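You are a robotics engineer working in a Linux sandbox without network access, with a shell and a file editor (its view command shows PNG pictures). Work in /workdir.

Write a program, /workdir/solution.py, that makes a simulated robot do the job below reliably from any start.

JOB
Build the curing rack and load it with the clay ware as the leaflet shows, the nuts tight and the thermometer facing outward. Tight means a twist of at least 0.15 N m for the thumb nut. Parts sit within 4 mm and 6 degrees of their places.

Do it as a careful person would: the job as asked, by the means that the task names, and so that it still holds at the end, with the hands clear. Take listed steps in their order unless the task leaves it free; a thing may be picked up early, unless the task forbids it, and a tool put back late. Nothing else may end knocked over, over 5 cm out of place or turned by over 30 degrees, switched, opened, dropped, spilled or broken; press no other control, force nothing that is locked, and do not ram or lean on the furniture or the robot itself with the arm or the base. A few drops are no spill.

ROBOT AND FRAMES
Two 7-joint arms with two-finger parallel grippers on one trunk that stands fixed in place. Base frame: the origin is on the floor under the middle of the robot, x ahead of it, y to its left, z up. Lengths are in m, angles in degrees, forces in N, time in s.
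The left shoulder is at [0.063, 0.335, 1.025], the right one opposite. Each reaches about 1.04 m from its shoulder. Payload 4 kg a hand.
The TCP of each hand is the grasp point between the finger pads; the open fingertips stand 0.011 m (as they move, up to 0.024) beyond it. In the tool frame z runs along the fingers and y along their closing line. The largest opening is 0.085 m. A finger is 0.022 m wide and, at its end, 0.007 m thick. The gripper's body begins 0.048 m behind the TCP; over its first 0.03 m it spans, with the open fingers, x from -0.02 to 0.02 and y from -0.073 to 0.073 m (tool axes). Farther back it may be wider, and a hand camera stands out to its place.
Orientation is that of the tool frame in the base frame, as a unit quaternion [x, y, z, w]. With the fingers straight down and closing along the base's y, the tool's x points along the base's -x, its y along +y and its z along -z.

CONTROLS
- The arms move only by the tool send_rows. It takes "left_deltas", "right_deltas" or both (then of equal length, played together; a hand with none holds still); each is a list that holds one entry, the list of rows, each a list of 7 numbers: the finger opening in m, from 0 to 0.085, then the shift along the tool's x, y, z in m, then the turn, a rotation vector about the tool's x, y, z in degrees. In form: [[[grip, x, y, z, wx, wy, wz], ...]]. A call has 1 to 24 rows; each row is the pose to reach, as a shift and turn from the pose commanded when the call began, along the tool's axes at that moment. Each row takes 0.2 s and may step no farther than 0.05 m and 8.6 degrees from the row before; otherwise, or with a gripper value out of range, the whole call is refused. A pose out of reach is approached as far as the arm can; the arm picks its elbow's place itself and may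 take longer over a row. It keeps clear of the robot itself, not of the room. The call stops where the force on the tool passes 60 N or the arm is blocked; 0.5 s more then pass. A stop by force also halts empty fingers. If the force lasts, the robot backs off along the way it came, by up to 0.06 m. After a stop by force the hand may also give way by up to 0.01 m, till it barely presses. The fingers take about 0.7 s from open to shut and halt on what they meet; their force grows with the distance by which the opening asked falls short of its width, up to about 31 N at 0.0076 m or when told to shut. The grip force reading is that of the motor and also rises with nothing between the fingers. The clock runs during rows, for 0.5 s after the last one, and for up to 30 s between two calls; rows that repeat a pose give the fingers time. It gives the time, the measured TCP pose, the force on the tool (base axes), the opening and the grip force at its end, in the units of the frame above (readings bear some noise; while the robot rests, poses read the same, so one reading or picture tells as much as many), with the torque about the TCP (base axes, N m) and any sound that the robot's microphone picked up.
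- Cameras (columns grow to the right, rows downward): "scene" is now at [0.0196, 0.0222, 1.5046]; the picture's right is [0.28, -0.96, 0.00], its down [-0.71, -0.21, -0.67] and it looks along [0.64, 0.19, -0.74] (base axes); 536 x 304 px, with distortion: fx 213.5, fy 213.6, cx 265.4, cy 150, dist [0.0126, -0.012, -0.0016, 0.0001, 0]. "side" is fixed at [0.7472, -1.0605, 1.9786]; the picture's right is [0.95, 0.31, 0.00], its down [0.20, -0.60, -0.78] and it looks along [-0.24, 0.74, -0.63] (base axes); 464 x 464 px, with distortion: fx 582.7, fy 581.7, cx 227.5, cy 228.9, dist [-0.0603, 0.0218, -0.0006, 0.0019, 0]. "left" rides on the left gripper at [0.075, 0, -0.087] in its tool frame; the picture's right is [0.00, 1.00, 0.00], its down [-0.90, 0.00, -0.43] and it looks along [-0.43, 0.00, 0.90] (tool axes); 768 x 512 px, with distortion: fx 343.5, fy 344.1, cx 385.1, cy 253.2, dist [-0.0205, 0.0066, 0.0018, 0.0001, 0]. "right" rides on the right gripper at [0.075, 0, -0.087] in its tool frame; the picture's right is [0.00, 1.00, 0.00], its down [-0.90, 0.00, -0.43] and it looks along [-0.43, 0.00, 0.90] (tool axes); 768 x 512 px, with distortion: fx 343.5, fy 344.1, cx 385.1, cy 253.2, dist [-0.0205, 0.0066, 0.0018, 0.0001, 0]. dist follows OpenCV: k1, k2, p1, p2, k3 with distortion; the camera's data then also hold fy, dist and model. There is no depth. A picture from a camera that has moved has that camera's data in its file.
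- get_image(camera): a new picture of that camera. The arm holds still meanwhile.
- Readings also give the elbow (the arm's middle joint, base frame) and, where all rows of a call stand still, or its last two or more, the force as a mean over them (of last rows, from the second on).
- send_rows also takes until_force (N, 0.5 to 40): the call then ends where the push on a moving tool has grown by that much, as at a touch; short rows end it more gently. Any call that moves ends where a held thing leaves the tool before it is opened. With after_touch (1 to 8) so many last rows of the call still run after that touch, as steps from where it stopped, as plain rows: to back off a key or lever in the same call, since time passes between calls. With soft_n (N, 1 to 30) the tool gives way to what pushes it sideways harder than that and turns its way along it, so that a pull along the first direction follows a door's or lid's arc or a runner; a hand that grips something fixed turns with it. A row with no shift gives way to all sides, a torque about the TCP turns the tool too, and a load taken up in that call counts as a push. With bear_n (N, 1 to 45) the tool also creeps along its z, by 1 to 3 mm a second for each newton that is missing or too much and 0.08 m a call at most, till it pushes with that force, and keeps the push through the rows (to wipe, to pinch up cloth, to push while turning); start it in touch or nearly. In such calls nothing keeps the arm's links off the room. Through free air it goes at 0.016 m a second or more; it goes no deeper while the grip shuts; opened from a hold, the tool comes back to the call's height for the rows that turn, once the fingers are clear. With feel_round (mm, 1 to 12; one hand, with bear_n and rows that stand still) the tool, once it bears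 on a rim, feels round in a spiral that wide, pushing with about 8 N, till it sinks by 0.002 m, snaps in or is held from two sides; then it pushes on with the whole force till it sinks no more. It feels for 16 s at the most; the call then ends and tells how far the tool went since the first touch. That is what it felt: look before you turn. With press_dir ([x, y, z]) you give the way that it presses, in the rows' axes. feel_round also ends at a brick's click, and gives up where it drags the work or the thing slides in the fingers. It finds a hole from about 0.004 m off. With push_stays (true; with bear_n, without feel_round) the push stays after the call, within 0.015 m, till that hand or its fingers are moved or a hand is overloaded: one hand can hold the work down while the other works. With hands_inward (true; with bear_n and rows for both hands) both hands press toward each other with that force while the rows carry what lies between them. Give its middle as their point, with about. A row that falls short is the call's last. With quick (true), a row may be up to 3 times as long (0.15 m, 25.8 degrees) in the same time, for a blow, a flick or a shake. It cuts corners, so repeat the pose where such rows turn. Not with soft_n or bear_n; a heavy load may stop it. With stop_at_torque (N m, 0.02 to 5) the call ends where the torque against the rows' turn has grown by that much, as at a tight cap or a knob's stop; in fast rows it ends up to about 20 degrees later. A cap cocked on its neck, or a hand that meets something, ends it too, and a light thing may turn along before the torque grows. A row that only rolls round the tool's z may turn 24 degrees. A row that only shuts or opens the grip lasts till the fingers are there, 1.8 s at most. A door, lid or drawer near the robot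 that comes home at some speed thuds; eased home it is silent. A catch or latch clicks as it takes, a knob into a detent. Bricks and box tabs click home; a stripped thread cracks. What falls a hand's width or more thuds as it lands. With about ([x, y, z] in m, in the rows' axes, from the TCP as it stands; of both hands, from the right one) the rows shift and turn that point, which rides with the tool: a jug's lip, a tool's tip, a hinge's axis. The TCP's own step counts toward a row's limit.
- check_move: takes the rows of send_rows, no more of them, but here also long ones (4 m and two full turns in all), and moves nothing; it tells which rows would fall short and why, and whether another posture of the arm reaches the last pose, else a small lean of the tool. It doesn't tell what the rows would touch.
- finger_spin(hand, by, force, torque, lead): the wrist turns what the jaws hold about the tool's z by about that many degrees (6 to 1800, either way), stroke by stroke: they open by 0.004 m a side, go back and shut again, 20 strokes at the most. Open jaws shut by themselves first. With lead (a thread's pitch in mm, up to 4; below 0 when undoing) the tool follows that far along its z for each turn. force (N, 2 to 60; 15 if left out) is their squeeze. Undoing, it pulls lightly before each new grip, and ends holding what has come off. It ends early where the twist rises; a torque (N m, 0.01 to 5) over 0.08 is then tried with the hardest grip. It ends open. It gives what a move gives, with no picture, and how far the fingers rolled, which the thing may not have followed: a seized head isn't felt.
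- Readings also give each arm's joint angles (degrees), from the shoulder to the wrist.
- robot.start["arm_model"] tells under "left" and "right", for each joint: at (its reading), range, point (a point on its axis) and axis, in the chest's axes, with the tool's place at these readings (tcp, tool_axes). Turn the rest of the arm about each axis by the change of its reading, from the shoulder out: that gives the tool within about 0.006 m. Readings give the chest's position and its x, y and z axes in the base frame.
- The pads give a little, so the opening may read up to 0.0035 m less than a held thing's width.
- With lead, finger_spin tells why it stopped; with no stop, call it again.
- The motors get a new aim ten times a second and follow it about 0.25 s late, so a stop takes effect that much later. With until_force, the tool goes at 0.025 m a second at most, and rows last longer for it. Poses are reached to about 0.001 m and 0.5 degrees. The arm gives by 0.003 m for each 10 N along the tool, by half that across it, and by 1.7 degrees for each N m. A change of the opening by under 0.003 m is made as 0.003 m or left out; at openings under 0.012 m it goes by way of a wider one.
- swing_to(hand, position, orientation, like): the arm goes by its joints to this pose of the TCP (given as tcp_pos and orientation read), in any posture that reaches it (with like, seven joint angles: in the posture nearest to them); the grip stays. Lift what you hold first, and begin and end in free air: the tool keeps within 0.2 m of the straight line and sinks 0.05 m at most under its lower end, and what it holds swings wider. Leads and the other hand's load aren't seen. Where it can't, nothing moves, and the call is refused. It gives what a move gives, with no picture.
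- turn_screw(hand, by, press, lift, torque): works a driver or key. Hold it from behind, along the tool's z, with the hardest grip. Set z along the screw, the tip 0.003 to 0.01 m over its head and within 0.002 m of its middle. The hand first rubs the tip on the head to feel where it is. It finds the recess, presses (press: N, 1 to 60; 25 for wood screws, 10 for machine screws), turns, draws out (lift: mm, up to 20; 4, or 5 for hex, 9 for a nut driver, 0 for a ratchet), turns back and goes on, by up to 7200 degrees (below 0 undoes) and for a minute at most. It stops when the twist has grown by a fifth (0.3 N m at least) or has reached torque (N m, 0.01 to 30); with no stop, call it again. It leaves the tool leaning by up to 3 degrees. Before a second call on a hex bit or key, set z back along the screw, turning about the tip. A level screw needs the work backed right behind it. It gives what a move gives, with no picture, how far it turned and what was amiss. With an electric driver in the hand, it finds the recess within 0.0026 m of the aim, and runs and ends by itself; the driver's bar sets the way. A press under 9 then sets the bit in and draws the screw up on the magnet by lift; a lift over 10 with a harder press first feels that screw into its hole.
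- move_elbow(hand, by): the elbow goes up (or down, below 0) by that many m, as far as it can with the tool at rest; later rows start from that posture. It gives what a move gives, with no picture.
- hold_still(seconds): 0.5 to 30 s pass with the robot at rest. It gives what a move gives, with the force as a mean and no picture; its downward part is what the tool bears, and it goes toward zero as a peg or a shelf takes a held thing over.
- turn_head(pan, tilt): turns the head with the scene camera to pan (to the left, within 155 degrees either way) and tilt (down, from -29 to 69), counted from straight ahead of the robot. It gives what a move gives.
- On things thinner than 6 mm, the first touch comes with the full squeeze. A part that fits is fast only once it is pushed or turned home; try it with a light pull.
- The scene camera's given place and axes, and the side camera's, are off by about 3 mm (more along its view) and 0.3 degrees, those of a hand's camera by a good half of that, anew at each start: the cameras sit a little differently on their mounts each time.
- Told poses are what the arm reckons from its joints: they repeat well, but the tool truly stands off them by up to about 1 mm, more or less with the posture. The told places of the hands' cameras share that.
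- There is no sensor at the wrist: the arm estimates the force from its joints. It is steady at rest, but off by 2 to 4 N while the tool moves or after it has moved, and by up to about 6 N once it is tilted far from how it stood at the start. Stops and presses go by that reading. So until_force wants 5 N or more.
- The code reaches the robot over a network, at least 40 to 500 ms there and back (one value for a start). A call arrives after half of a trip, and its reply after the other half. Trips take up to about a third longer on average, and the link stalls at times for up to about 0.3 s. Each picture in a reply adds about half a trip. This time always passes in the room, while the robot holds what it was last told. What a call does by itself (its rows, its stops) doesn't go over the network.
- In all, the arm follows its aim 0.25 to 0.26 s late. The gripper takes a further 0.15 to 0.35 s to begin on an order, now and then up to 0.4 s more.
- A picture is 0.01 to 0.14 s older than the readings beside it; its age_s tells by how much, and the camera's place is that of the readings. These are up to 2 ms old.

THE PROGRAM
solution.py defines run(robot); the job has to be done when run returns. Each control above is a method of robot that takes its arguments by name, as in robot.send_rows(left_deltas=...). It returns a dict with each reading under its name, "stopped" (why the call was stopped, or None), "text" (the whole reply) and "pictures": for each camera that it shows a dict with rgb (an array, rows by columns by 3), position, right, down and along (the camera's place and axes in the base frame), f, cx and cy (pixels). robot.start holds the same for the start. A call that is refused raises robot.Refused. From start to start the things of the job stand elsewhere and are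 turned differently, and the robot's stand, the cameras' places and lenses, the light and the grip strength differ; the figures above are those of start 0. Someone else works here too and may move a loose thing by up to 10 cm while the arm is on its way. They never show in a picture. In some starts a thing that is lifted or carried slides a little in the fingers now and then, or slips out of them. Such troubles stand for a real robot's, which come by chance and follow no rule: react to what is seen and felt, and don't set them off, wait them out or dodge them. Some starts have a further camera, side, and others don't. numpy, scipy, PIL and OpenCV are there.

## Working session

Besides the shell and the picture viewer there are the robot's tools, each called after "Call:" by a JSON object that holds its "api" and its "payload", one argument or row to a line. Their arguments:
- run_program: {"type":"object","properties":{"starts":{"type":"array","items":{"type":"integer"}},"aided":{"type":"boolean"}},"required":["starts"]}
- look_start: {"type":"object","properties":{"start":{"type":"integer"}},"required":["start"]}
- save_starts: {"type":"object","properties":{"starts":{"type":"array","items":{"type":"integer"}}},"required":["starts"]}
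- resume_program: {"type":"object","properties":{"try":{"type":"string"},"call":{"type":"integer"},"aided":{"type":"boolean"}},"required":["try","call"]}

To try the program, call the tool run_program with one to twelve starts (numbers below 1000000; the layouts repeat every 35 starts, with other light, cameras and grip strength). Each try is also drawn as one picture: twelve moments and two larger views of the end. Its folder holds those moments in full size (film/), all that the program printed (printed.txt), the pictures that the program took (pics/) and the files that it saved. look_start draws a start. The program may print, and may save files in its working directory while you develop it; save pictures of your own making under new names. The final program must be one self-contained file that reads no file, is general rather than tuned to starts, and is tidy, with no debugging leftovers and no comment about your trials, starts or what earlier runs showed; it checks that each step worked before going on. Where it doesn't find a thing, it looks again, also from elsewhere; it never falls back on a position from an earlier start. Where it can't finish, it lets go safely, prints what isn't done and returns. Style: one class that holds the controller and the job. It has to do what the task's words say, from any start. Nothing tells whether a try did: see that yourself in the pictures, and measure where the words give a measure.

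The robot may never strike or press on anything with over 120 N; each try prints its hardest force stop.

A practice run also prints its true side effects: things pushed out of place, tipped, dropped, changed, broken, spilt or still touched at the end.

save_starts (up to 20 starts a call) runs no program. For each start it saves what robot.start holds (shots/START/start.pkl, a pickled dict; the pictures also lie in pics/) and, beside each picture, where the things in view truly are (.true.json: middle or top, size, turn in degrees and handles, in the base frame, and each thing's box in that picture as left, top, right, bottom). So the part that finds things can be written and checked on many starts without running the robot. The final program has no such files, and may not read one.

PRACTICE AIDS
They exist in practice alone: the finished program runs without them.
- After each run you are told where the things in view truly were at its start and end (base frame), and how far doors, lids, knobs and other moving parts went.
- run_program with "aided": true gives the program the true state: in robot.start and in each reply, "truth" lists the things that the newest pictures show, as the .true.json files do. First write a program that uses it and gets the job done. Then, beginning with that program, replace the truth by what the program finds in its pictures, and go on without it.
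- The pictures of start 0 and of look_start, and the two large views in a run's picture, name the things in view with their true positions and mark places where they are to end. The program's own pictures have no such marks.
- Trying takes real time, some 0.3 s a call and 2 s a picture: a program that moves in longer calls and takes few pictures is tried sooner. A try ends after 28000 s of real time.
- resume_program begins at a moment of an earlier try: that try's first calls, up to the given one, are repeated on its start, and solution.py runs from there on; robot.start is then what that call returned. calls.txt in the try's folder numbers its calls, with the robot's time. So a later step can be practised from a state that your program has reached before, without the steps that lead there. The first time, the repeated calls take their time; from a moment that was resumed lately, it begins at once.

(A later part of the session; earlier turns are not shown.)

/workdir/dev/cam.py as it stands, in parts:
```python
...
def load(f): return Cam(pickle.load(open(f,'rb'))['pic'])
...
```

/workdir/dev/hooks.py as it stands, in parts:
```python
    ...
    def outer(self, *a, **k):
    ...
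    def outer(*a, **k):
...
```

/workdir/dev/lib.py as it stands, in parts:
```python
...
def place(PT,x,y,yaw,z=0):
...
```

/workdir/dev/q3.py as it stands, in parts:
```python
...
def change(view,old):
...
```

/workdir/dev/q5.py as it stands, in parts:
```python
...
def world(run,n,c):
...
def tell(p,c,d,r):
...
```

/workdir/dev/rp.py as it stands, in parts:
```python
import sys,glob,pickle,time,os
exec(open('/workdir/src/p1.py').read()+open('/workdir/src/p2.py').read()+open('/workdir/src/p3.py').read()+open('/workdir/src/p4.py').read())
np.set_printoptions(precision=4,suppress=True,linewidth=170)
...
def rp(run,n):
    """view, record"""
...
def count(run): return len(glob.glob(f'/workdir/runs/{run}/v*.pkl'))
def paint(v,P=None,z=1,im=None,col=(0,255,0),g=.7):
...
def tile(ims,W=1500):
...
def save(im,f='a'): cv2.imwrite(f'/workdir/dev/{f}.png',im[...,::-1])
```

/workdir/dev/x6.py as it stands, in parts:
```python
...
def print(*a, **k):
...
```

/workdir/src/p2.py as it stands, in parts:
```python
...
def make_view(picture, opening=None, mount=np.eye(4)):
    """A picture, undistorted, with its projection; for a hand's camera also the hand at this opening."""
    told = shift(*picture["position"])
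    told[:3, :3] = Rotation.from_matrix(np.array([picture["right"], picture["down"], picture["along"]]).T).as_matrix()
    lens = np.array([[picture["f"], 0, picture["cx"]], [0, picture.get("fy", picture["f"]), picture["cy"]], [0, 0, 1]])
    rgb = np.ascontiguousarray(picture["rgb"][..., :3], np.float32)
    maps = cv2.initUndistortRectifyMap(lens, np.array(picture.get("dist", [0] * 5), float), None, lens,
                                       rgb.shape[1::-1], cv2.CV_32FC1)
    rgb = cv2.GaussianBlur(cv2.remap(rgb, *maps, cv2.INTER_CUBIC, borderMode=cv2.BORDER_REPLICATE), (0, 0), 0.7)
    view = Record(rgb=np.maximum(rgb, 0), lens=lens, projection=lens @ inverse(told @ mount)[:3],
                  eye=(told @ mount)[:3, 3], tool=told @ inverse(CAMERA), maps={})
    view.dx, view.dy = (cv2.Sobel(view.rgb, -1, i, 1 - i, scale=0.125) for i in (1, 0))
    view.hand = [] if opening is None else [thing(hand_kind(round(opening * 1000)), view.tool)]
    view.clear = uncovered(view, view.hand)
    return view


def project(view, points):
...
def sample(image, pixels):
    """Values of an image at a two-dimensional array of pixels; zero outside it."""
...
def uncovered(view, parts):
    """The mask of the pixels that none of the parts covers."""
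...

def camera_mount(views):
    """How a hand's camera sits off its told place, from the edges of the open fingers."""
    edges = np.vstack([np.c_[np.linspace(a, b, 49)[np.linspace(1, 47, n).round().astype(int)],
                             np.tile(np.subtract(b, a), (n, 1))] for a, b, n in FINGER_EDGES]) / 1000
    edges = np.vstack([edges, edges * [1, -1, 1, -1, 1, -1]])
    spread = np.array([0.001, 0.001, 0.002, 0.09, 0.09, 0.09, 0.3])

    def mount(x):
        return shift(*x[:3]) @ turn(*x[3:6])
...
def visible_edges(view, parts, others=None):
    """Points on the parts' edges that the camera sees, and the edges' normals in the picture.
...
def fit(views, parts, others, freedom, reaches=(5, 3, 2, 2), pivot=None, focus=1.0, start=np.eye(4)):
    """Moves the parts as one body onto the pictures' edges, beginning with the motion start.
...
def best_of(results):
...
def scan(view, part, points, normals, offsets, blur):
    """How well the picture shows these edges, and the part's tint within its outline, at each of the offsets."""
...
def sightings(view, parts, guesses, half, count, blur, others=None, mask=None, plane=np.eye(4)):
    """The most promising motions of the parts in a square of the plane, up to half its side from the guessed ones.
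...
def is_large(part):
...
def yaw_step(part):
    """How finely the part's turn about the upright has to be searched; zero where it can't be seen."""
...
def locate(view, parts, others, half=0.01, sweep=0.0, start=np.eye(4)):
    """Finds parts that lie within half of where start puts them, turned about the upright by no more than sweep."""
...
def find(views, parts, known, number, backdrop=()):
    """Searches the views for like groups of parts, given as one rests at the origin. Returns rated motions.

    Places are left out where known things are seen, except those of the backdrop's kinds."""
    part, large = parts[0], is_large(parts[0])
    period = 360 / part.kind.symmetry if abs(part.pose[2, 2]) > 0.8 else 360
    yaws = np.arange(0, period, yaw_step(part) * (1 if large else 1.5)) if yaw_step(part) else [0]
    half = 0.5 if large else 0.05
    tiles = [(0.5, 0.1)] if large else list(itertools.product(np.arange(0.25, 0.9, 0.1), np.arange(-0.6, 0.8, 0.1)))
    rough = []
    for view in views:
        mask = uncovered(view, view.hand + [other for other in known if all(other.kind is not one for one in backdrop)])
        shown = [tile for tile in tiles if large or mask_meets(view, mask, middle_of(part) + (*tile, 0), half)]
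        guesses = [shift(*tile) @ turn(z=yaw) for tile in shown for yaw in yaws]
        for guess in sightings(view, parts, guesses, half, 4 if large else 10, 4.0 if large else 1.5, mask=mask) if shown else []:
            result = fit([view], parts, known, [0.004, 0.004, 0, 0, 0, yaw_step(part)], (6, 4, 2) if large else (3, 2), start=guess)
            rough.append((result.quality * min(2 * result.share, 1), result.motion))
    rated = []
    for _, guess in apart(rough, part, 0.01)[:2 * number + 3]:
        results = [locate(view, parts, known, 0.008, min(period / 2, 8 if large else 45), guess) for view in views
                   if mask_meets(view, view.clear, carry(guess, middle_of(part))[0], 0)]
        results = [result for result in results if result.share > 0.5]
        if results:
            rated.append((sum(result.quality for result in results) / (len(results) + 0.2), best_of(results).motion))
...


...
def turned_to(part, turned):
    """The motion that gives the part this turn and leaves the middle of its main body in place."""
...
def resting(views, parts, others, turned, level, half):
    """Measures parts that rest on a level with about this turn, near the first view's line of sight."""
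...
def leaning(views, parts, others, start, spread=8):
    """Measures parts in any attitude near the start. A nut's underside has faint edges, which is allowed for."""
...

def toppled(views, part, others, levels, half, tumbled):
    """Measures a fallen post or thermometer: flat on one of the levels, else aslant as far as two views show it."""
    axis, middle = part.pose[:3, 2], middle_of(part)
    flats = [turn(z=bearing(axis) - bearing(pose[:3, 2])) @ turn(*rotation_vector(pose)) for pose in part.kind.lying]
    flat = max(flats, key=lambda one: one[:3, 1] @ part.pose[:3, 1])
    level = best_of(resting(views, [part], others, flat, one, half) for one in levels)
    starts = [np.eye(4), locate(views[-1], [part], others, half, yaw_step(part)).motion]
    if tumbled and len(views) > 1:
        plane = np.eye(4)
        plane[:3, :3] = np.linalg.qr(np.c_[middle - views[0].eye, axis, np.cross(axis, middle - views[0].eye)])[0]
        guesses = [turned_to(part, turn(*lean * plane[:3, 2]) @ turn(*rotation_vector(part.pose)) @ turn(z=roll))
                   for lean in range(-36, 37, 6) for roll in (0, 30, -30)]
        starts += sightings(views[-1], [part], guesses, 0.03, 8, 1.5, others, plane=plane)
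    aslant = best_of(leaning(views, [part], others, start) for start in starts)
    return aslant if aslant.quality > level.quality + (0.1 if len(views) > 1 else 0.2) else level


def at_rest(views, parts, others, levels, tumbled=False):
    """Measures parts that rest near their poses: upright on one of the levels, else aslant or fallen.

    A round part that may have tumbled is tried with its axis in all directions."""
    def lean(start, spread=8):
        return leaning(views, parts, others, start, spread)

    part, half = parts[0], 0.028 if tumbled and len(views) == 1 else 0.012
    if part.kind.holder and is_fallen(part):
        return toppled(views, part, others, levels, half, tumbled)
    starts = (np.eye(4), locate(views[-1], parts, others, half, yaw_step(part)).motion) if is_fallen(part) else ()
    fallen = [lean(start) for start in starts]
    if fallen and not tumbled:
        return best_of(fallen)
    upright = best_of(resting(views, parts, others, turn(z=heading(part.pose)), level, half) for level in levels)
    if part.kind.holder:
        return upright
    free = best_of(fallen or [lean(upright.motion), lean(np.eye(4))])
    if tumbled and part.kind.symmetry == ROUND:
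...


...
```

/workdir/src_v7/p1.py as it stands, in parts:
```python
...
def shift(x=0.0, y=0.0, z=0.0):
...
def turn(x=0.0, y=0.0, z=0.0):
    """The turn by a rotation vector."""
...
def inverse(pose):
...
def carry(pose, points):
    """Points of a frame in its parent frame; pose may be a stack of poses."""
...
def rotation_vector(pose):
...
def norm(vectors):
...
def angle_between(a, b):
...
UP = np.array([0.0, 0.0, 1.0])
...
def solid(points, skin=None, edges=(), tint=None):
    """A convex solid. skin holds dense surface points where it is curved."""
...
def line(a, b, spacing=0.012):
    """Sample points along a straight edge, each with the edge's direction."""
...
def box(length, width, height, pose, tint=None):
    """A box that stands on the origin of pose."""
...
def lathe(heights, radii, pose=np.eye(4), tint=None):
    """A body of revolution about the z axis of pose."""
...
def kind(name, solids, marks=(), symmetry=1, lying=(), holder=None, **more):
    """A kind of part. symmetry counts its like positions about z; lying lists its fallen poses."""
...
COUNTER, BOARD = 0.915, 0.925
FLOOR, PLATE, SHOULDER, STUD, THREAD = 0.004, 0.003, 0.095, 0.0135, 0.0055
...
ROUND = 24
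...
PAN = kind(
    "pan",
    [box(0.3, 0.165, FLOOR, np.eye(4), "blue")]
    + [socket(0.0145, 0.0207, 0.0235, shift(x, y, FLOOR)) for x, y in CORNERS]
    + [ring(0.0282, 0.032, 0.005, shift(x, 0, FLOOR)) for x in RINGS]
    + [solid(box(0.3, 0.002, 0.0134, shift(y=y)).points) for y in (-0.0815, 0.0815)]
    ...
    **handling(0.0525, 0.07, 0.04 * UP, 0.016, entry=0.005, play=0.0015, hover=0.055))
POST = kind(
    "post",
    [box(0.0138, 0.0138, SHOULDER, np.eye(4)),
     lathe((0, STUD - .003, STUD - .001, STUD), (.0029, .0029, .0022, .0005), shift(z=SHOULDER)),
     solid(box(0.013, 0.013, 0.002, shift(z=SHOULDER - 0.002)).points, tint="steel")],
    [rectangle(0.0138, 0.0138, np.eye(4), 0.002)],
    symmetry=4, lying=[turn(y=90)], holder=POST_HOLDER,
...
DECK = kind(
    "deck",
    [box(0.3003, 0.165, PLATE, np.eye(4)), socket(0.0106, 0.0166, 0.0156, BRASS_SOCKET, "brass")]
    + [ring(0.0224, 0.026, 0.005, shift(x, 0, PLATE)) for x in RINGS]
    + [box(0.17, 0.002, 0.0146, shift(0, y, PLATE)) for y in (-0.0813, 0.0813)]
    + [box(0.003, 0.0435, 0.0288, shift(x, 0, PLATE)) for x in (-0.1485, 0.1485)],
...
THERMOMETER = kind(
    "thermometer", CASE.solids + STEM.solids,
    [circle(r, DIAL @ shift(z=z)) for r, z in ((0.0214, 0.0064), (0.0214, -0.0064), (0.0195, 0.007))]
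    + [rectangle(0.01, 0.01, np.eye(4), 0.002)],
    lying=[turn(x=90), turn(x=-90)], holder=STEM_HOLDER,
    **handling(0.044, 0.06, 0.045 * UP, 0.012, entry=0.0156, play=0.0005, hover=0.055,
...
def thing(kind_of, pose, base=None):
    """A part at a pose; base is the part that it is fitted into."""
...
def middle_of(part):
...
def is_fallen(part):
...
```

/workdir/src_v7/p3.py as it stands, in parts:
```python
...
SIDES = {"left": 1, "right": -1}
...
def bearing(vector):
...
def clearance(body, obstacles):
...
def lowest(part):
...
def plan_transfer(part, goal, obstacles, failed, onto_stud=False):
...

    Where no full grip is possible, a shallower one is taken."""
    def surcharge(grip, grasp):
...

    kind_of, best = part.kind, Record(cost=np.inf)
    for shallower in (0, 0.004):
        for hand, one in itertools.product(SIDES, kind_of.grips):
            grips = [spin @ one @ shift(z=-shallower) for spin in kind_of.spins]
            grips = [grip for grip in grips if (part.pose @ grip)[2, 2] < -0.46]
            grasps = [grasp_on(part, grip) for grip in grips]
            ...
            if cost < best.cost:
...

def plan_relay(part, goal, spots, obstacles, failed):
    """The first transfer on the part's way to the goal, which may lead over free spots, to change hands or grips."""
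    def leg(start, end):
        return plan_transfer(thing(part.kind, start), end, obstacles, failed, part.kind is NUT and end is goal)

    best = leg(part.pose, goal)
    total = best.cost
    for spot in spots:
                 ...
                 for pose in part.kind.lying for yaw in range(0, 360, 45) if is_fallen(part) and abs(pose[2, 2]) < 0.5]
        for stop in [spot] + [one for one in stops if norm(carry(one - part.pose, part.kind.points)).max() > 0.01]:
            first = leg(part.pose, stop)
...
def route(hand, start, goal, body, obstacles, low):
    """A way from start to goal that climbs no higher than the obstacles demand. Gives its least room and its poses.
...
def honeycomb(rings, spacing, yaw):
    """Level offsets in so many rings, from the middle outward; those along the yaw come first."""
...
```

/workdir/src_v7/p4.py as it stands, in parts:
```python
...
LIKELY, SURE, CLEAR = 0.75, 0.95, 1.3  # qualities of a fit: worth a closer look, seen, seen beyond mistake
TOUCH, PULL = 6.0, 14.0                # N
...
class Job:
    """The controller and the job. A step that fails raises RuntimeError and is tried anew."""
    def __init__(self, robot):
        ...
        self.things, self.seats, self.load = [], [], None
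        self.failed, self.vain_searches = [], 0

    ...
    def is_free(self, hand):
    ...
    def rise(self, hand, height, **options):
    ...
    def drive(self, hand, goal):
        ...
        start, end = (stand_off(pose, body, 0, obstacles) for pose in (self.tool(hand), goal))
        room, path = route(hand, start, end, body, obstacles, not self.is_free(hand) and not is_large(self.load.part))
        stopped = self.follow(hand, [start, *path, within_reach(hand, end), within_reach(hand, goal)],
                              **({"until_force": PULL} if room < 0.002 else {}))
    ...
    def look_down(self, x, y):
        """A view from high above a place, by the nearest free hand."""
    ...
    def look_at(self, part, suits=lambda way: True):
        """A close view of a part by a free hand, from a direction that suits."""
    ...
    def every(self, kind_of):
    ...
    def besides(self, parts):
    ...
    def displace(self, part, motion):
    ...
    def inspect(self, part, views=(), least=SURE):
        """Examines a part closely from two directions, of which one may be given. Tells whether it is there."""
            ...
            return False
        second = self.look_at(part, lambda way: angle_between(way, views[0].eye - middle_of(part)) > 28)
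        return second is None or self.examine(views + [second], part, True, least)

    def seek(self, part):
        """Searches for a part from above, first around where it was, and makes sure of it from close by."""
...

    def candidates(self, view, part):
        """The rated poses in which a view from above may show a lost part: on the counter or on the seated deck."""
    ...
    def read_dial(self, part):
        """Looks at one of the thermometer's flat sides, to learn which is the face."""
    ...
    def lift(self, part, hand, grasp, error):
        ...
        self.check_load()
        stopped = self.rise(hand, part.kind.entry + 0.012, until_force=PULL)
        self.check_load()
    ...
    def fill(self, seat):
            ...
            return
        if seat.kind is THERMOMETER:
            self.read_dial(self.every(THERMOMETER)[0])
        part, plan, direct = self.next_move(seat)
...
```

View /workdir/dev/a.png

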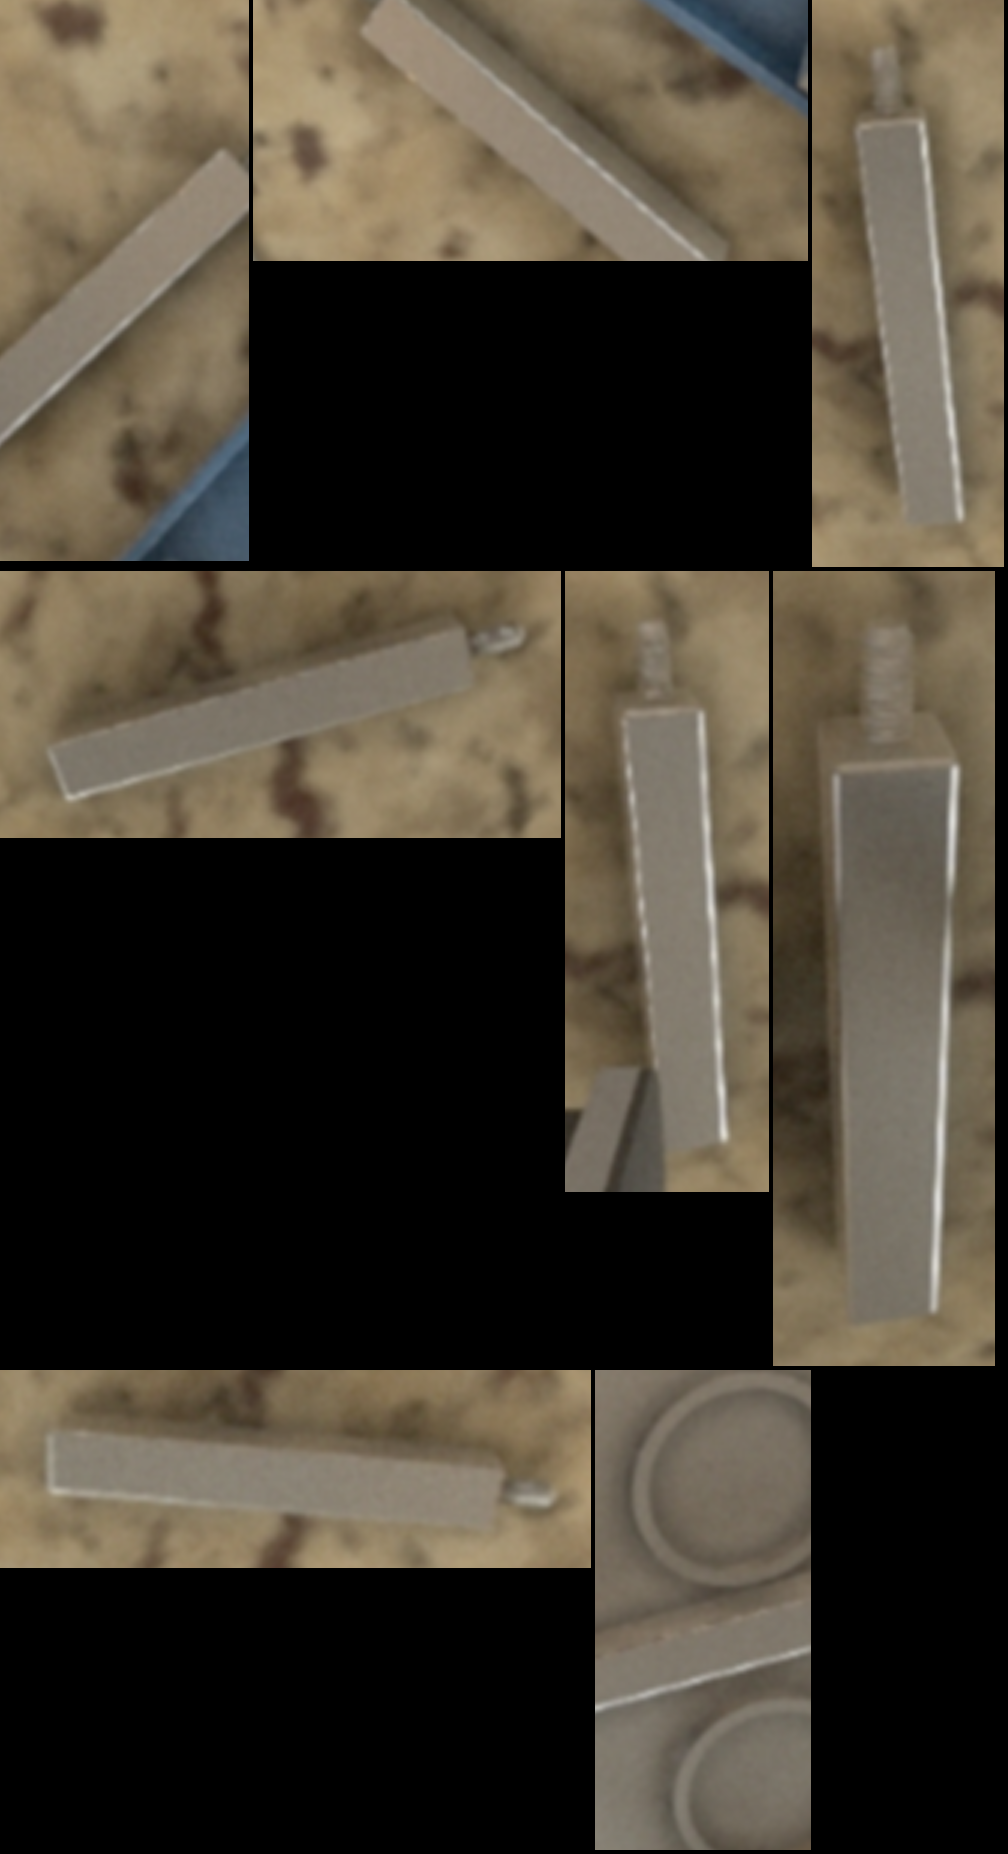

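```bash
cd /workdir; python3 - <<'E'
s=open('src/p2.py').read()
s=s.replace('''    aslant = best_of(leaning(views, [part], others, start) for start in starts)
    return aslant if aslant.quality > level.quality + (0.1 if len(views) > 1 else 0.2) else level
''','''    aslant = best_of(leaning(views, [part], others, start) for start in starts)
    result = aslant if aslant.quality > level.quality + (0.1 if len(views) > 1 else 0.2) else level
    if part.kind is POST:
        result.motion = post_as_gripped(views, result.motion @ part.pose, others) @ inverse(part.pose)
    return result


def post_as_gripped(views, pose, others):
    """A fallen post's pose with a face upward, as the pads will roll it, and with the stud at the end that shows one."""
    def evidence(one):
        stud, total = thing(TIP, one), 0.0
        for view in views:
            points, normals = visible_edges(view, [stud], others + [thing(BAR, one)])
            if len(points) > 3:
                total += scan(view, stud, points, normals, honeycomb(1, 0.001, 0), 1.0).max() - 0.4
        return total

    pose = shift(*pose[:3, 3]) @ turn(z=bearing(pose[:3, 2])) @ turn(y=angle_between(pose[:3, 2], UP))
    other = pose @ shift(z=SHOULDER) @ turn(x=180)
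    DBG.append((evidence(pose), evidence(other)))
    return other if evidence(other) > evidence(pose) + 0.15 else pose
''')
open('src/p2.py','w').write(s)
s=open('src/p1.py').read()
s=s.replace('''POST = kind(
    "post",
    [box(0.0138, 0.0138, SHOULDER, np.eye(4)),
     lathe((0, STUD - .003, STUD - .001, STUD), (.0029, .0029, .0022, .0005), shift(z=SHOULDER)),
     solid(box(0.013, 0.013, 0.002, shift(z=SHOULDER - 0.002)).points, tint="steel")],
''','''BAR = kind("bar", [box(0.0138, 0.0138, SHOULDER, np.eye(4))])
TIP = kind("stud", [lathe((0, STUD - .003, STUD - .001, STUD), (.0029, .0029, .0022, .0005), shift(z=SHOULDER))])
POST = kind(
    "post", BAR.solids + TIP.solids + [solid(box(0.013, 0.013, 0.002, shift(z=SHOULDER - 0.002)).points, tint="steel")],
''')
s+="DBG = []\n"
open('src/p1.py','w').write(s)
E
cd dev; export OMP_NUM_THREADS=1 OPENBLAS_NUM_THREADS=1; cat > q7.py <<'E'
from q5 import *
for n in (52,53,54,55,58,59,60,61,62,65,66,67,70,71,72,73,76,77,78,81,82,88,89):
    v,d=rp('036_start20',n)
    t=min((t for t in d.truth if t['name']=='square post' and t['tilt']==90),key=lambda t:angle_between(np.array(t['centre'])-v.eye,np.array(d.pic['along'])))
    c=np.array(t['centre']); p=min((p for p in d.parts if p.kind is POST),key=lambda p:norm(middle_of(p)-c))
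    J=Job(Record(start={})); J.things=d.parts
    r=at_rest([v],[p],J.besides([p]),[COUNTER,BOARD],True); p.pose=r.motion@p.pose
    print(n,tell(p,c,d,r),np.round(DBG[-1],2))
E
python3 q7.py; python3 q5.py | grep -v " one"
```

```text
52 along -1.1 off 0.4 t  90/90 q1.39 [-0.41 -0.16]
53 along -0.5 off 0.6 t  90/90 q1.43 [-0.17 -0.21]
54 along -0.6 off 1.2 t  90/90 q1.50 [-0.   -0.41]
55 along -0.9 off 1.6 t  90/90 q1.52 [ 0.11 -0.26]
58 along -0.4 off 9.8 t  90/90 q1.38 [-0.05 -0.4 ]
59 along -0.3 off 0.5 t  90/90 q1.42 [-0.34 -0.01]
60 along -4.1 off 0.3 t  90/90 q1.27 [-0.29 -0.41]
61 along -7.5 off 6.0 t 112/90 q1.22 [-0.05  0.  ]
62 along -0.8 off 2.3 t  94/90 q1.44 [-0.01 -0.39]
65 along -0.5 off 0.5 t  90/90 q1.39 [-0.01 -0.39]
66 along -1.5 off 0.3 t  90/90 q1.35 [-0.47  0.08]
67 along -0.5 off 0.6 t  90/90 q1.38 [-0.49  0.01]
70 along 12.6 off 0.1 t  90/90 q1.22 [-0.31 -0.22]
71 along  1.7 off 0.6 t  90/90 q1.59 [ 0.12 -0.31]
72 along  1.5 off 0.7 t  90/90 q1.30 [ 0.13 -0.4 ]
73 along  0.7 off 1.3 t  90/90 q1.46 [ 0.14 -0.07]
76 along -0.0 off 0.8 t  90/90 q1.27 [-0.03 -0.32]
77 along -0.9 off 0.3 t  90/90 q1.36 [-0.42  0.04]
78 along -0.4 off 0.7 t  90/90 q1.36 [-0.46 -0.08]
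81 along 11.7 off 2.8 t  87/90 q1.46 [-0.17 -0.24]
82 along  1.8 off 0.4 t  90/90 q1.62 [ 0.19 -0.34]
88 along -0.3 off 0.6 t  90/90 q1.41 [ 0.03 -0.4 ]
89 along -1.0 off 0.1 t  90/90 q1.43 [-0.44  0.04]
036_start3 [0.508 0.205 0.932] find along -1.8 off 0.1 t  90/98 q1.48
    two 116 along -1.1 off 1.8 t  97/98 q1.36 ang32 0.5s
    two 117 along -1.9 off 4.7 t 108/98 q1.50 ang26 0.6s
    two 118 along -1.6 off 0.5 t  99/98 q1.35 ang30 0.6s
    two 119 along -1.9 off 4.7 t 108/98 q1.50 ang26 0.6s
036_start3 [0.539 0.276 0.949] find along 23.4 off18.2 t  90/77 q1.12
    two 149 along 77.4 off14.0 t  92/77 q1.16 ang29 0.6s
    two 150 along 77.0 off10.0 t 107/77 q1.51 ang14 0.6s
    two 124 along 77.4 off10.9 t  96/77 q1.37 ang31 0.6s
    two 125 along 81.7 off 6.3 t 113/77 q1.53 ang5 0.6s
036_start3 [0.625 0.398 0.944] find along-11.3 off12.1 t  90/104 q1.31
    two 157 along -2.2 off 0.7 t 105/104 q1.51 ang34 0.5s
    two 158 along -2.2 off 1.0 t 106/104 q1.49 ang7 0.5s
    two 151 along -1.7 off 0.6 t 105/104 q1.51 ang28 0.5s
036_start3 [0.508 0.151 0.943] find along-14.0 off11.5 t  90/102 q1.43
    two 164 along-13.9 off 7.8 t  90/102 q1.23 ang40 0.5s
    two 165 along -2.5 off 1.6 t 102/102 q1.06 ang35 0.5s
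    two 166 along-13.7 off 7.3 t  90/102 q1.28 ang44 0.5s
036_start3 [ 0.454 -0.089  0.949] find along  3.9 off19.4 t  90/77 q1.25
    two 213 along -3.4 off18.1 t  59/77 q1.35 ang38 0.5s
    two 217 along  6.2 off14.8 t  81/77 q1.05 ang29 0.5s
    two 227 along  3.3 off17.0 t  90/77 q1.11 ang19 0.5s
036_start3 [0.481 0.05  0.943] find along-13.1 off11.1 t  90/102 q1.49
    two 216 along -0.1 off 1.1 t 102/102 q1.39 ang32 0.6s
    two 217 along-12.6 off 7.6 t  90/102 q1.17 ang29 0.6s
    two 218 along-15.8 off 8.9 t  90/102 q0.97 ang37 0.5s
    two 219 along  0.4 off 1.5 t 102/102 q1.40 ang55 0.6s
036_start20 [0.616 0.139 0.922] find along -0.8 off10.5 t  90/90 q1.16
    two 52 along -0.7 off 1.5 t  87/90 q1.48 ang12 0.7s
    two 53 along 14.1 off 2.2 t  89/90 q1.54 ang16 0.7s
    two 54 along -0.4 off 1.6 t  87/90 q1.39 ang24 0.7s
036_start20 [0.619 0.316 0.935] find along -0.7 off 3.0 t  90/90 q1.07
    two 171 along -8.4 off28.0 t  71/90 q1.18 ang49 0.4s
    two 181 along  0.5 off 1.6 t  90/90 q1.26 ang33 0.5s
    two 166 along  0.0 off 0.9 t  90/90 q1.12 ang36 0.5s
036_start20 [0.566 0.281 0.94 ] find along -1.3 off 8.1 t  90/90 q1.01
    two 171 along -0.8 off 1.5 t  90/90 q1.22 ang50 0.4s
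    two 181 along -0.3 off 0.9 t  88/90 q1.12 ang33 0.5s
    two 192 along -1.6 off 5.2 t  90/90 q1.18 ang26 0.5s
    two 194 along -1.0 off 4.9 t  90/90 q1.15 ang30 0.5s
```

```bash
cd /workdir/dev; export OMP_NUM_THREADS=1 OPENBLAS_NUM_THREADS=1; cat > q8.py <<'E'
from q5 import *
import rp as R
FLIP=shift(z=SHOULDER)@turn(x=180)
def mk(tint,marks):
    return kind('stud',[lathe((0,STUD-.001,STUD),(.0028,.0028,.002),shift(z=SHOULDER),tint)],[line((0,y,SHOULDER+.001),(0,y,SHOULDER+STUD),0.002) for y in (-.0028,.0028)] if marks else [])
V=[mk(None,0),mk(None,1),mk('steel',1)]
rows=[]
for run,ns in (('036_start20',[52,53,54,55,58,59,60,61,62,65,66,67,70,71,72,73,76,77,78,81,82,88,89,93,94,100,101,166,171,181]),('036_start3',[116,117,118,119,157,158,151,216,219])):
  for n in ns:
    v,d=rp(run,n)
    t=min((t for t in d.truth if t['name']=='square post' and t['tilt']>60),key=lambda t:angle_between(np.array(t['centre'])-v.eye,np.array(d.pic['along'])))
    c=np.array(t['centre']); best=None
    for yaw in range(0,360,6):
        P=shift(*c)@turn(z=yaw)@turn(y=t['tilt'])@shift(*-POST.middle)
        r=fit([v],[thing(POST,P)],[],[.001,.001,.0007,0,0,3],(4,3,2)); r.P=r.motion@P
        if best is None or r.quality>best.quality: best=r
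    o=[]
    for K in V:
        for F in (np.eye(4),FLIP):
            b=fit([v],[thing(K,best.P@F)],[thing(BAR,best.P)],[.0005,.0005,.0005,0,0,0],(2,2)); o.append((b.quality if b.share else np.nan))
    print(n,f"{best.quality:.2f}",' | '.join(f"{o[i]:5.2f} {o[i+1]:5.2f}" for i in range(0,6,2)))
E
python3 q8.py
```

```text
52 1.40  0.65  0.14 |  0.60  0.00 |  0.80 -0.12
53 1.44  1.00  0.29 |  0.97  0.38 |  1.25  0.31
54 1.48  0.86   nan |  0.91 -0.02 |  1.04 -0.06
55 1.50  0.98   nan |  1.06   nan |  1.15   nan
58 1.38  1.04   nan |  1.17  0.15 |  1.32  0.09
59 1.40  0.91  0.28 |  0.85  0.29 |  1.10  0.23
60 1.06  0.25   nan |  0.84 -0.30 |  0.97 -0.33
61 1.19  0.31   nan |  0.25   nan |  0.41   nan
62 1.35  0.77  0.23 |  0.76  0.20 |  1.03  0.10
65 1.43  0.85  0.17 |  0.91  0.13 |  1.16  0.04
66 1.33   nan -0.02 |  0.95 -0.06 |  1.21 -0.13
67 1.46   nan -0.07 |  1.08 -0.13 |  1.33 -0.19
70 1.22  0.61  0.61 |  0.78  0.57 |  0.92  0.47
71 1.59  1.09   nan |  1.19  0.47 |  1.50  0.41
72 1.22  0.74   nan |  0.97  0.26 |  1.26  0.26
73 1.03  0.52   nan |  0.58   nan |  0.71   nan
76 1.26  0.71  0.10 |  0.85  0.11 |  1.11  0.03
77 1.36   nan -0.05 |  0.69  0.03 |  0.95 -0.06
78 1.56   nan  0.07 |  0.66 -0.04 |  0.91 -0.07
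81 1.17  0.69  0.18 |  0.85  0.16 |  1.01  0.04
82 1.62  1.12   nan |  1.27  0.45 |  1.59  0.40
88 1.44  1.11  0.27 |  1.18  0.25 |  1.48  0.20
89 1.44   nan  0.01 |  0.80 -0.01 |  1.06 -0.07
93 1.35  0.76 -0.00 |  0.81  0.13 |  0.99  0.02
94 1.62  1.09   nan |  1.17  0.46 |  1.47  0.40
100 1.33  0.68  0.41 |  0.81  0.28 |  1.07  0.21
101 1.33   nan  0.12 |  0.95  0.11 |  1.18  0.06
166 1.17  0.62   nan |  0.75   nan |  0.95   nan
171 1.30   nan   nan |  1.00   nan |  1.11   nan
181 1.12  0.57 -0.01 |  0.59  0.07 |  0.58  0.10
116 1.08   nan  0.12 |  0.87 -0.10 |  0.75 -0.32
117 1.59   nan -0.26 |  0.82 -0.37 |  0.70 -0.51
118 0.95   nan  0.12 |  0.44  0.13 |  0.49 -0.17
119 1.58   nan -0.16 |  1.02 -0.30 |  0.87 -0.43
157 1.61   nan  0.10 |   nan  0.23 |   nan  0.11
158 1.47   nan -0.30 |  0.85 -0.41 |  0.90 -0.50
151 1.48   nan -0.04 |   nan  0.06 |   nan -0.06
216 1.55  1.45 -0.16 |  1.53 -0.07 |  1.65 -0.14
219 1.60   nan   nan |   nan  0.88 |   nan  0.53
```

```bash
cd /workdir; python3 - <<'E'
def sub(f,a,b):
    s=open(f).read(); assert s.count(a)==1,(f,a,s.count(a)); open(f,'w').write(s.replace(a,b))
p1,p2,p3,p4=[f'src/p{i}.py' for i in (1,2,3,4)]
sub(p1,"DBG = []\n","")
sub(p1,'''TIP = kind("stud", [lathe((0, STUD - .003, STUD - .001, STUD), (.0029, .0029, .0022, .0005), shift(z=SHOULDER))])
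POST = kind(
    "post", BAR.solids + TIP.solids + [solid(box(0.013, 0.013, 0.002, shift(z=SHOULDER - 0.002)).points, tint="steel")],
''','''TIP = kind("stud", [lathe((0, STUD - .001, STUD), (.0028, .0028, .002), shift(z=SHOULDER), "steel")],
           [line((0, y, SHOULDER + 0.001), (0, y, SHOULDER + STUD), 0.002) for y in (-0.0028, 0.0028)])
POST = kind(
    "post",
    [BAR.solids[0], lathe((0, STUD - .003, STUD - .001, STUD), (.0029, .0029, .0022, .0005), shift(z=SHOULDER)),
     solid(box(0.013, 0.013, 0.002, shift(z=SHOULDER - 0.002)).points, tint="steel")],
''')
s=open(p2).read(); a=s.index('def toppled'); b=s.index('def at_rest')
s=s[:a]+'''def toppled(views, part, others, levels, half, tumbled):
    """Measures a fallen post or thermometer: flat on one of the levels, else aslant as far as the views show it."""
    axis, sight = part.pose[:3, 2], middle_of(part) - views[0].eye
    flats = [turn(z=bearing(axis) - bearing(pose[:3, 2])) @ turn(*rotation_vector(pose)) for pose in part.kind.lying]
    flat = max(flats, key=lambda one: one[:3, 1] @ part.pose[:3, 1])
    settled = not tumbled and abs(part.pose[:3, :3] - flat[:3, :3]).max() < 0.01
    result = best_of(resting(views, [part], others, flat, level, half) for level in ([lowest(part)] if settled else levels))
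    starts = [] if settled else [np.eye(4), locate(views[-1], [part], others, half, yaw_step(part)).motion]
    if tumbled and len(views) > 1:
        plane = np.eye(4)
        plane[:3, :3] = np.linalg.qr(np.c_[sight, axis, np.cross(sight, axis)])[0]
        guesses = [turned_to(part, turn(*lean * plane[:3, 2]) @ turn(*rotation_vector(part.pose)) @ turn(z=roll))
                   for lean in range(-36, 37, 6) for roll in (0, 30, -30)]
        starts += sightings(views[-1], [part], guesses, 0.03, 8, 1.5, others, plane=plane)
    aslant = best_of([result] + [leaning(views, [part], others, start) for start in starts])
    result = aslant if aslant.quality > result.quality + 0.2 / len(views) else result
    if part.kind is POST:
        result.motion = post_as_gripped(views, result.motion @ part.pose, others) @ inverse(part.pose)
    return result


def post_as_gripped(views, pose, others):
    """A fallen post's pose with a face upward, as the pads will roll it, and with the stud at the end that shows one."""
    def evidence(one):
        results = [fit([view], [thing(TIP, one)], others + [thing(BAR, one)], [0.0005] * 3 + [0] * 3, (2, 2)) for view in views]
        return sum(result.quality - 0.6 for result in results if result.share)

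    pose = shift(*pose[:3, 3]) @ turn(z=bearing(pose[:3, 2])) @ turn(y=angle_between(pose[:3, 2], UP))
    other = pose @ shift(z=SHOULDER) @ turn(x=180)
    return other if evidence(other) > evidence(pose) + 0.2 else pose


'''+s[b:]
s=s.replace('''def camera_mount(views):''','''def changes(view, earlier):
    """The mask of the pixels around which a view differs from an earlier one from the same place."""
    planes = [(one.projection @ shift(z=BOARD))[:, [0, 1, 3]] for one in (view, earlier)]
    before = cv2.warpPerspective(earlier.rgb, planes[0] @ inverse(planes[1]), view.rgb.shape[1::-1], borderMode=cv2.BORDER_REPLICATE)
    now, before = (np.log(cv2.GaussianBlur(rgb, (0, 0), 0.8) + 10) for rgb in (view.rgb, before))
    now -= np.median((now - before)[::4, ::4], axis=(0, 1))
    excess = now - np.clip(now, cv2.erode(before, None), cv2.dilate(before, None))
    return cv2.dilate((cv2.blur(norm(excess), (5, 5)) > 0.06).astype(np.uint8), np.ones((9, 9)))


def novelty(views, part):
    """From 1 where the views show a change all along the part's length to -1 where they show none; 0 out of sight."""
    spine = carry(part.pose, np.linspace(0.1, 1.9, 12)[:, None] * part.kind.middle)
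    seen = [view.changed[sample(view.clear, project(view, spine)[None])[0] > 0] for view in views]
    return 0


def camera_mount(views):''')
s=s.replace('''    seen = [view.changed[sample(view.clear, project(view, spine)[None])[0] > 0] for view in views]
    return 0
''','''    changed, clear = (np.array([sample(mask(view), project(view, spine)[None])[0] for view in views], float).reshape(-1, 12)
                      for mask in (lambda view: view.changed * view.clear, lambda view: view.clear))
    return np.mean(2 * changed.any(0) - 1.0 * clear.any(0))
''')
s=s.replace('''    view.clear = uncovered(view, view.hand)
''','''    view.clear = view.changed = uncovered(view, view.hand)
''')
s=s.replace('''        guesses = [shift(*tile) @ turn(z=yaw) for tile in shown for yaw in yaws]
''','''        guesses, mask = [shift(*tile) @ turn(z=yaw) for tile in shown for yaw in yaws], mask * view.changed
''')
s=s.replace('''    Places are left out where known things are seen, except those of the backdrop's kinds."""''','''    Places are left out where nothing has changed, and where known things are seen, except those of the backdrop's kinds."""''')
open(p2,'w').write(s)

sub(p3,'''    Where no full grip is possible, a shallower one is taken."""''','''    Where the usual grip isn't possible, a shallower one is taken, or one elsewhere along a fallen post."""''')
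sub(p3,'''    for shallower in (0, 0.004):
        for hand, one in itertools.product(SIDES, kind_of.grips):
            grips = [spin @ one @ shift(z=-shallower) for spin in kind_of.spins]
''','''    for shallower, along in itertools.product((0, 0.004), (0, -0.022, 0.022, -0.042) if kind_of is POST and is_fallen(part) else (0,)):
        for hand, one in itertools.product(SIDES, kind_of.grips):
            grips = [shift(z=along) @ spin @ one @ shift(z=-shallower) for spin in kind_of.spins]
''')
sub(p3,'''    """The first transfer on the part's way to the goal, which may lead over free spots, to change hands or grips."""''',
'''    """The first transfer on the part's way to the goal, which may lead over free spots, to change hands or grips.

    A post that lies aslant can't be measured well, so it is first laid flat."""''')
sub(p3,'''    best = leg(part.pose, goal)
''','''    aslant = part.kind is POST and is_fallen(part) and abs(part.pose[2, 2]) > 0.1
    best = Record(cost=np.inf) if aslant else leg(part.pose, goal)
''')
sub(p3,"for stop in [spot] + [one","for stop in [spot] * (not aslant) + [one")

sub(p4,"self.failed, self.vain_searches = [], 0","self.failed, self.vain_searches, self.earlier = [], 0, {}")
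sub(p4,'''        room, path = route(hand, start, end, body, obstacles, not self.is_free(hand) and not is_large(self.load.part))
''','''        low = not self.is_free(hand) and self.load.part.kind is not DECK and self.load.part.kind is not POST
        room, path = route(hand, start, end, body, obstacles, low)
''')
sub(p4,'''        stopped = self.rise(hand, part.kind.entry + 0.012, until_force=PULL)''','''        stopped = self.rise(hand, POST.hover if part.kind is POST else part.kind.entry + 0.012, until_force=PULL)''')
sub(p4,'''        second = self.look_at(part, lambda way: angle_between(way, views[0].eye - middle_of(part)) > 28)
''','''        across = np.eye(3) - np.outer(part.pose[:3, 2], part.pose[:3, 2]) * (part.kind is POST and is_fallen(part))
        second = self.look_at(part, lambda way: angle_between(across @ way, across @ (views[0].eye - middle_of(part))) > 28)
''')
s=open(p4).read(); a=s.index('    def seek(self'); b=s.index('    def candidates')
s=s[:a]+'''    def memorise(self, kind_of):
        """Takes pictures over the way that the parts of a kind will go, so that a lost one shows as a change."""
        stock, rack = np.mean([part.pose[:2, 3] for part in self.every(kind_of)], 0), self.every(PAN)[0].pose[:2, 3]
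        spots = [tuple(stock + share * (rack - stock) - (0.06, 0)) for share in (0.3, 0.85)]
        self.earlier[kind_of.name] = {spot: self.look_down(*spot) for spot in spots}

    def seek(self, part):
        """Searches for a part from above, first around where it was, and makes sure of it from close by."""
        def pursue(least, number):
            for _ in range(number):
                fresh = [(rating + novelty(compared, thing(part.kind, pose)) / 2 - min(norm(pose[:2, 3] - last), 0.3) / 2, pose)
                         for rating, pose in leads
                         if all(norm(carry(pose - other, part.kind.middle))[0] > 0.015 for other in ruled_out)]
                rating, pose = max(fresh, key=lambda lead: lead[0], default=(0, None))
                if rating > least:
                    ruled_out.append(pose)
                    self.displace(part, pose @ inverse(part.pose))
                    if self.inspect(part, least=CLEAR if part.kind.symmetry == ROUND else SURE) \\
                            and clearance([part], [other for other in self.every(part.kind) if other is not part]) > -0.005:
                        return True
                    self.displace(part, nowhere @ inverse(part.pose))
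            return False

        if part.kind is not PAN:
            part.base = None
        last, leads, ruled_out, compared = middle_of(part)[:2], [], [], []
        nowhere = shift(*last)
        self.displace(part, nowhere @ inverse(part.pose))
        for spot, earlier in self.earlier.get(part.kind.name, {}).items():
            compared.append(self.look_down(*spot))
            compared[-1].changed = changes(compared[-1], earlier)
            leads += self.candidates(compared[-1], part)
        if pursue(SURE, 3):
            return
        spots = sorted(itertools.product((0.35, 0.6), (-0.45, -0.2, 0.05, 0.3, 0.55)), key=lambda spot: norm(last - spot - (0.1, 0)))
        for spot in [(max(last[0] - 0.08, 0.3), last[1])] + spots:
            leads += self.candidates(self.look_down(*spot), part)
            if pursue(SURE, 3):
                return
        if not pursue(0.6, 6):
            self.vain_searches += 1
            raise RuntimeError(f"the {part.kind.name} can't be found")

'''+s[b:]
open(p4,'w').write(s)
sub(p4,'''        if seat.kind is THERMOMETER:
            self.read_dial(''','''        if seat.kind.holder and seat.kind.name not in self.earlier:
            self.memorise(seat.kind)
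        if seat.kind is THERMOMETER:
            self.read_dial(''')
E
cd dev; export OMP_NUM_THREADS=1 OPENBLAS_NUM_THREADS=1; cat > q9.py <<'E'
from q5 import *
ims=[]
for run,a,b in [('036_start20',173,200),('036_start3',75,152),('036_start20',172,199),('036_start3',70,155)]:
    v,d,J=world(run,b,None); o,e=rp(run,a)
    v.changed=changes(v,o); p=thing(POST,shift(.5,.2)); J.things.append(p); t0=time.time()
    for q,P in J.candidates(v,p):
        c=middle_of(thing(POST,P)); print(run,b,f"{q:.2f} nov{novelty([v],thing(POST,P)):.2f} {novelty([],p)}",tell(thing(POST,P),c,d,Record(quality=q)))
    print(time.time()-t0)
    im=paint(v,g=.8); im[v.changed>0]=im[v.changed>0]*.6+(100,0,0); ims.append(im)
save(tile(ims,1600))
E
python3 q9.py
```

```text
036_start20 200 0.73 nov-0.33 0.0 along 44.3 off303.4 t   0/90 q0.73
036_start20 200 0.60 nov-0.83 0.0 along  6.3 off187.2 t   0/0 q0.60
036_start20 200 0.42 nov-0.58 0.0 along 44.3 off341.2 t   0/90 q0.42
036_start20 200 0.21 nov1.00 0.0 along 44.3 off179.6 t   0/90 q0.21
036_start20 200 0.89 nov-0.50 0.0 along 45.5 off432.2 t  90/90 q0.89
036_start20 200 0.85 nov-0.50 0.0 along-107.6 off74.2 t  90/0 q0.85
036_start20 200 0.80 nov-0.17 0.0 along108.0 off287.9 t  90/90 q0.80
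036_start20 200 0.75 nov0.00 0.0 along173.0 off419.4 t  90/90 q0.75
1.0650238990783691
036_start3 152 0.82 nov1.00 0.0 along 35.2 off24.6 t   0/104 q0.82
036_start3 152 0.68 nov0.83 0.0 along 47.3 off 9.0 t   0/98 q0.68
036_start3 152 0.65 nov0.17 0.0 along 30.2 off46.5 t   0/77 q0.65
036_start3 152 0.59 nov1.00 0.0 along 30.2 off30.1 t   0/77 q0.59
036_start3 152 1.28 nov-0.75 0.0 along  1.3 off50.1 t  90/98 q1.28
036_start3 152 1.03 nov0.83 0.0 along  1.3 off 6.1 t  90/98 q1.03
036_start3 152 0.98 nov1.00 0.0 along 30.2 off18.0 t  90/77 q0.98
1.0031256675720215
036_start20 199 0.88 nov0.58 0.0 along 39.2 off536.4 t   0/90 q0.88
036_start20 199 0.56 nov0.00 0.0 along 39.3 off353.8 t   0/90 q0.56
036_start20 199 1.00 nov0.50 0.0 along339.9 off432.9 t  90/90 q1.00
036_start20 199 0.89 nov1.00 0.0 along-344.9 off321.9 t  90/90 q0.89
036_start20 199 0.82 nov0.42 0.0 along221.9 off280.9 t  90/0 q0.82
036_start20 199 0.80 nov0.58 0.0 along322.5 off493.6 t  90/90 q0.80
0.846271276473999
036_start3 155 0.65 nov1.00 0.0 along 30.3 off52.1 t   0/77 q0.65
036_start3 155 0.63 nov0.50 0.0 along 30.2 off31.8 t   0/77 q0.63
036_start3 155 0.61 nov0.00 0.0 along 47.2 off76.3 t   0/98 q0.61
036_start3 155 1.30 nov1.00 0.0 along 16.0 off 0.6 t  90/98 q1.30
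036_start3 155 1.08 nov0.67 0.0 along 17.6 off 5.8 t  90/98 q1.08
0.9920756816864014
```

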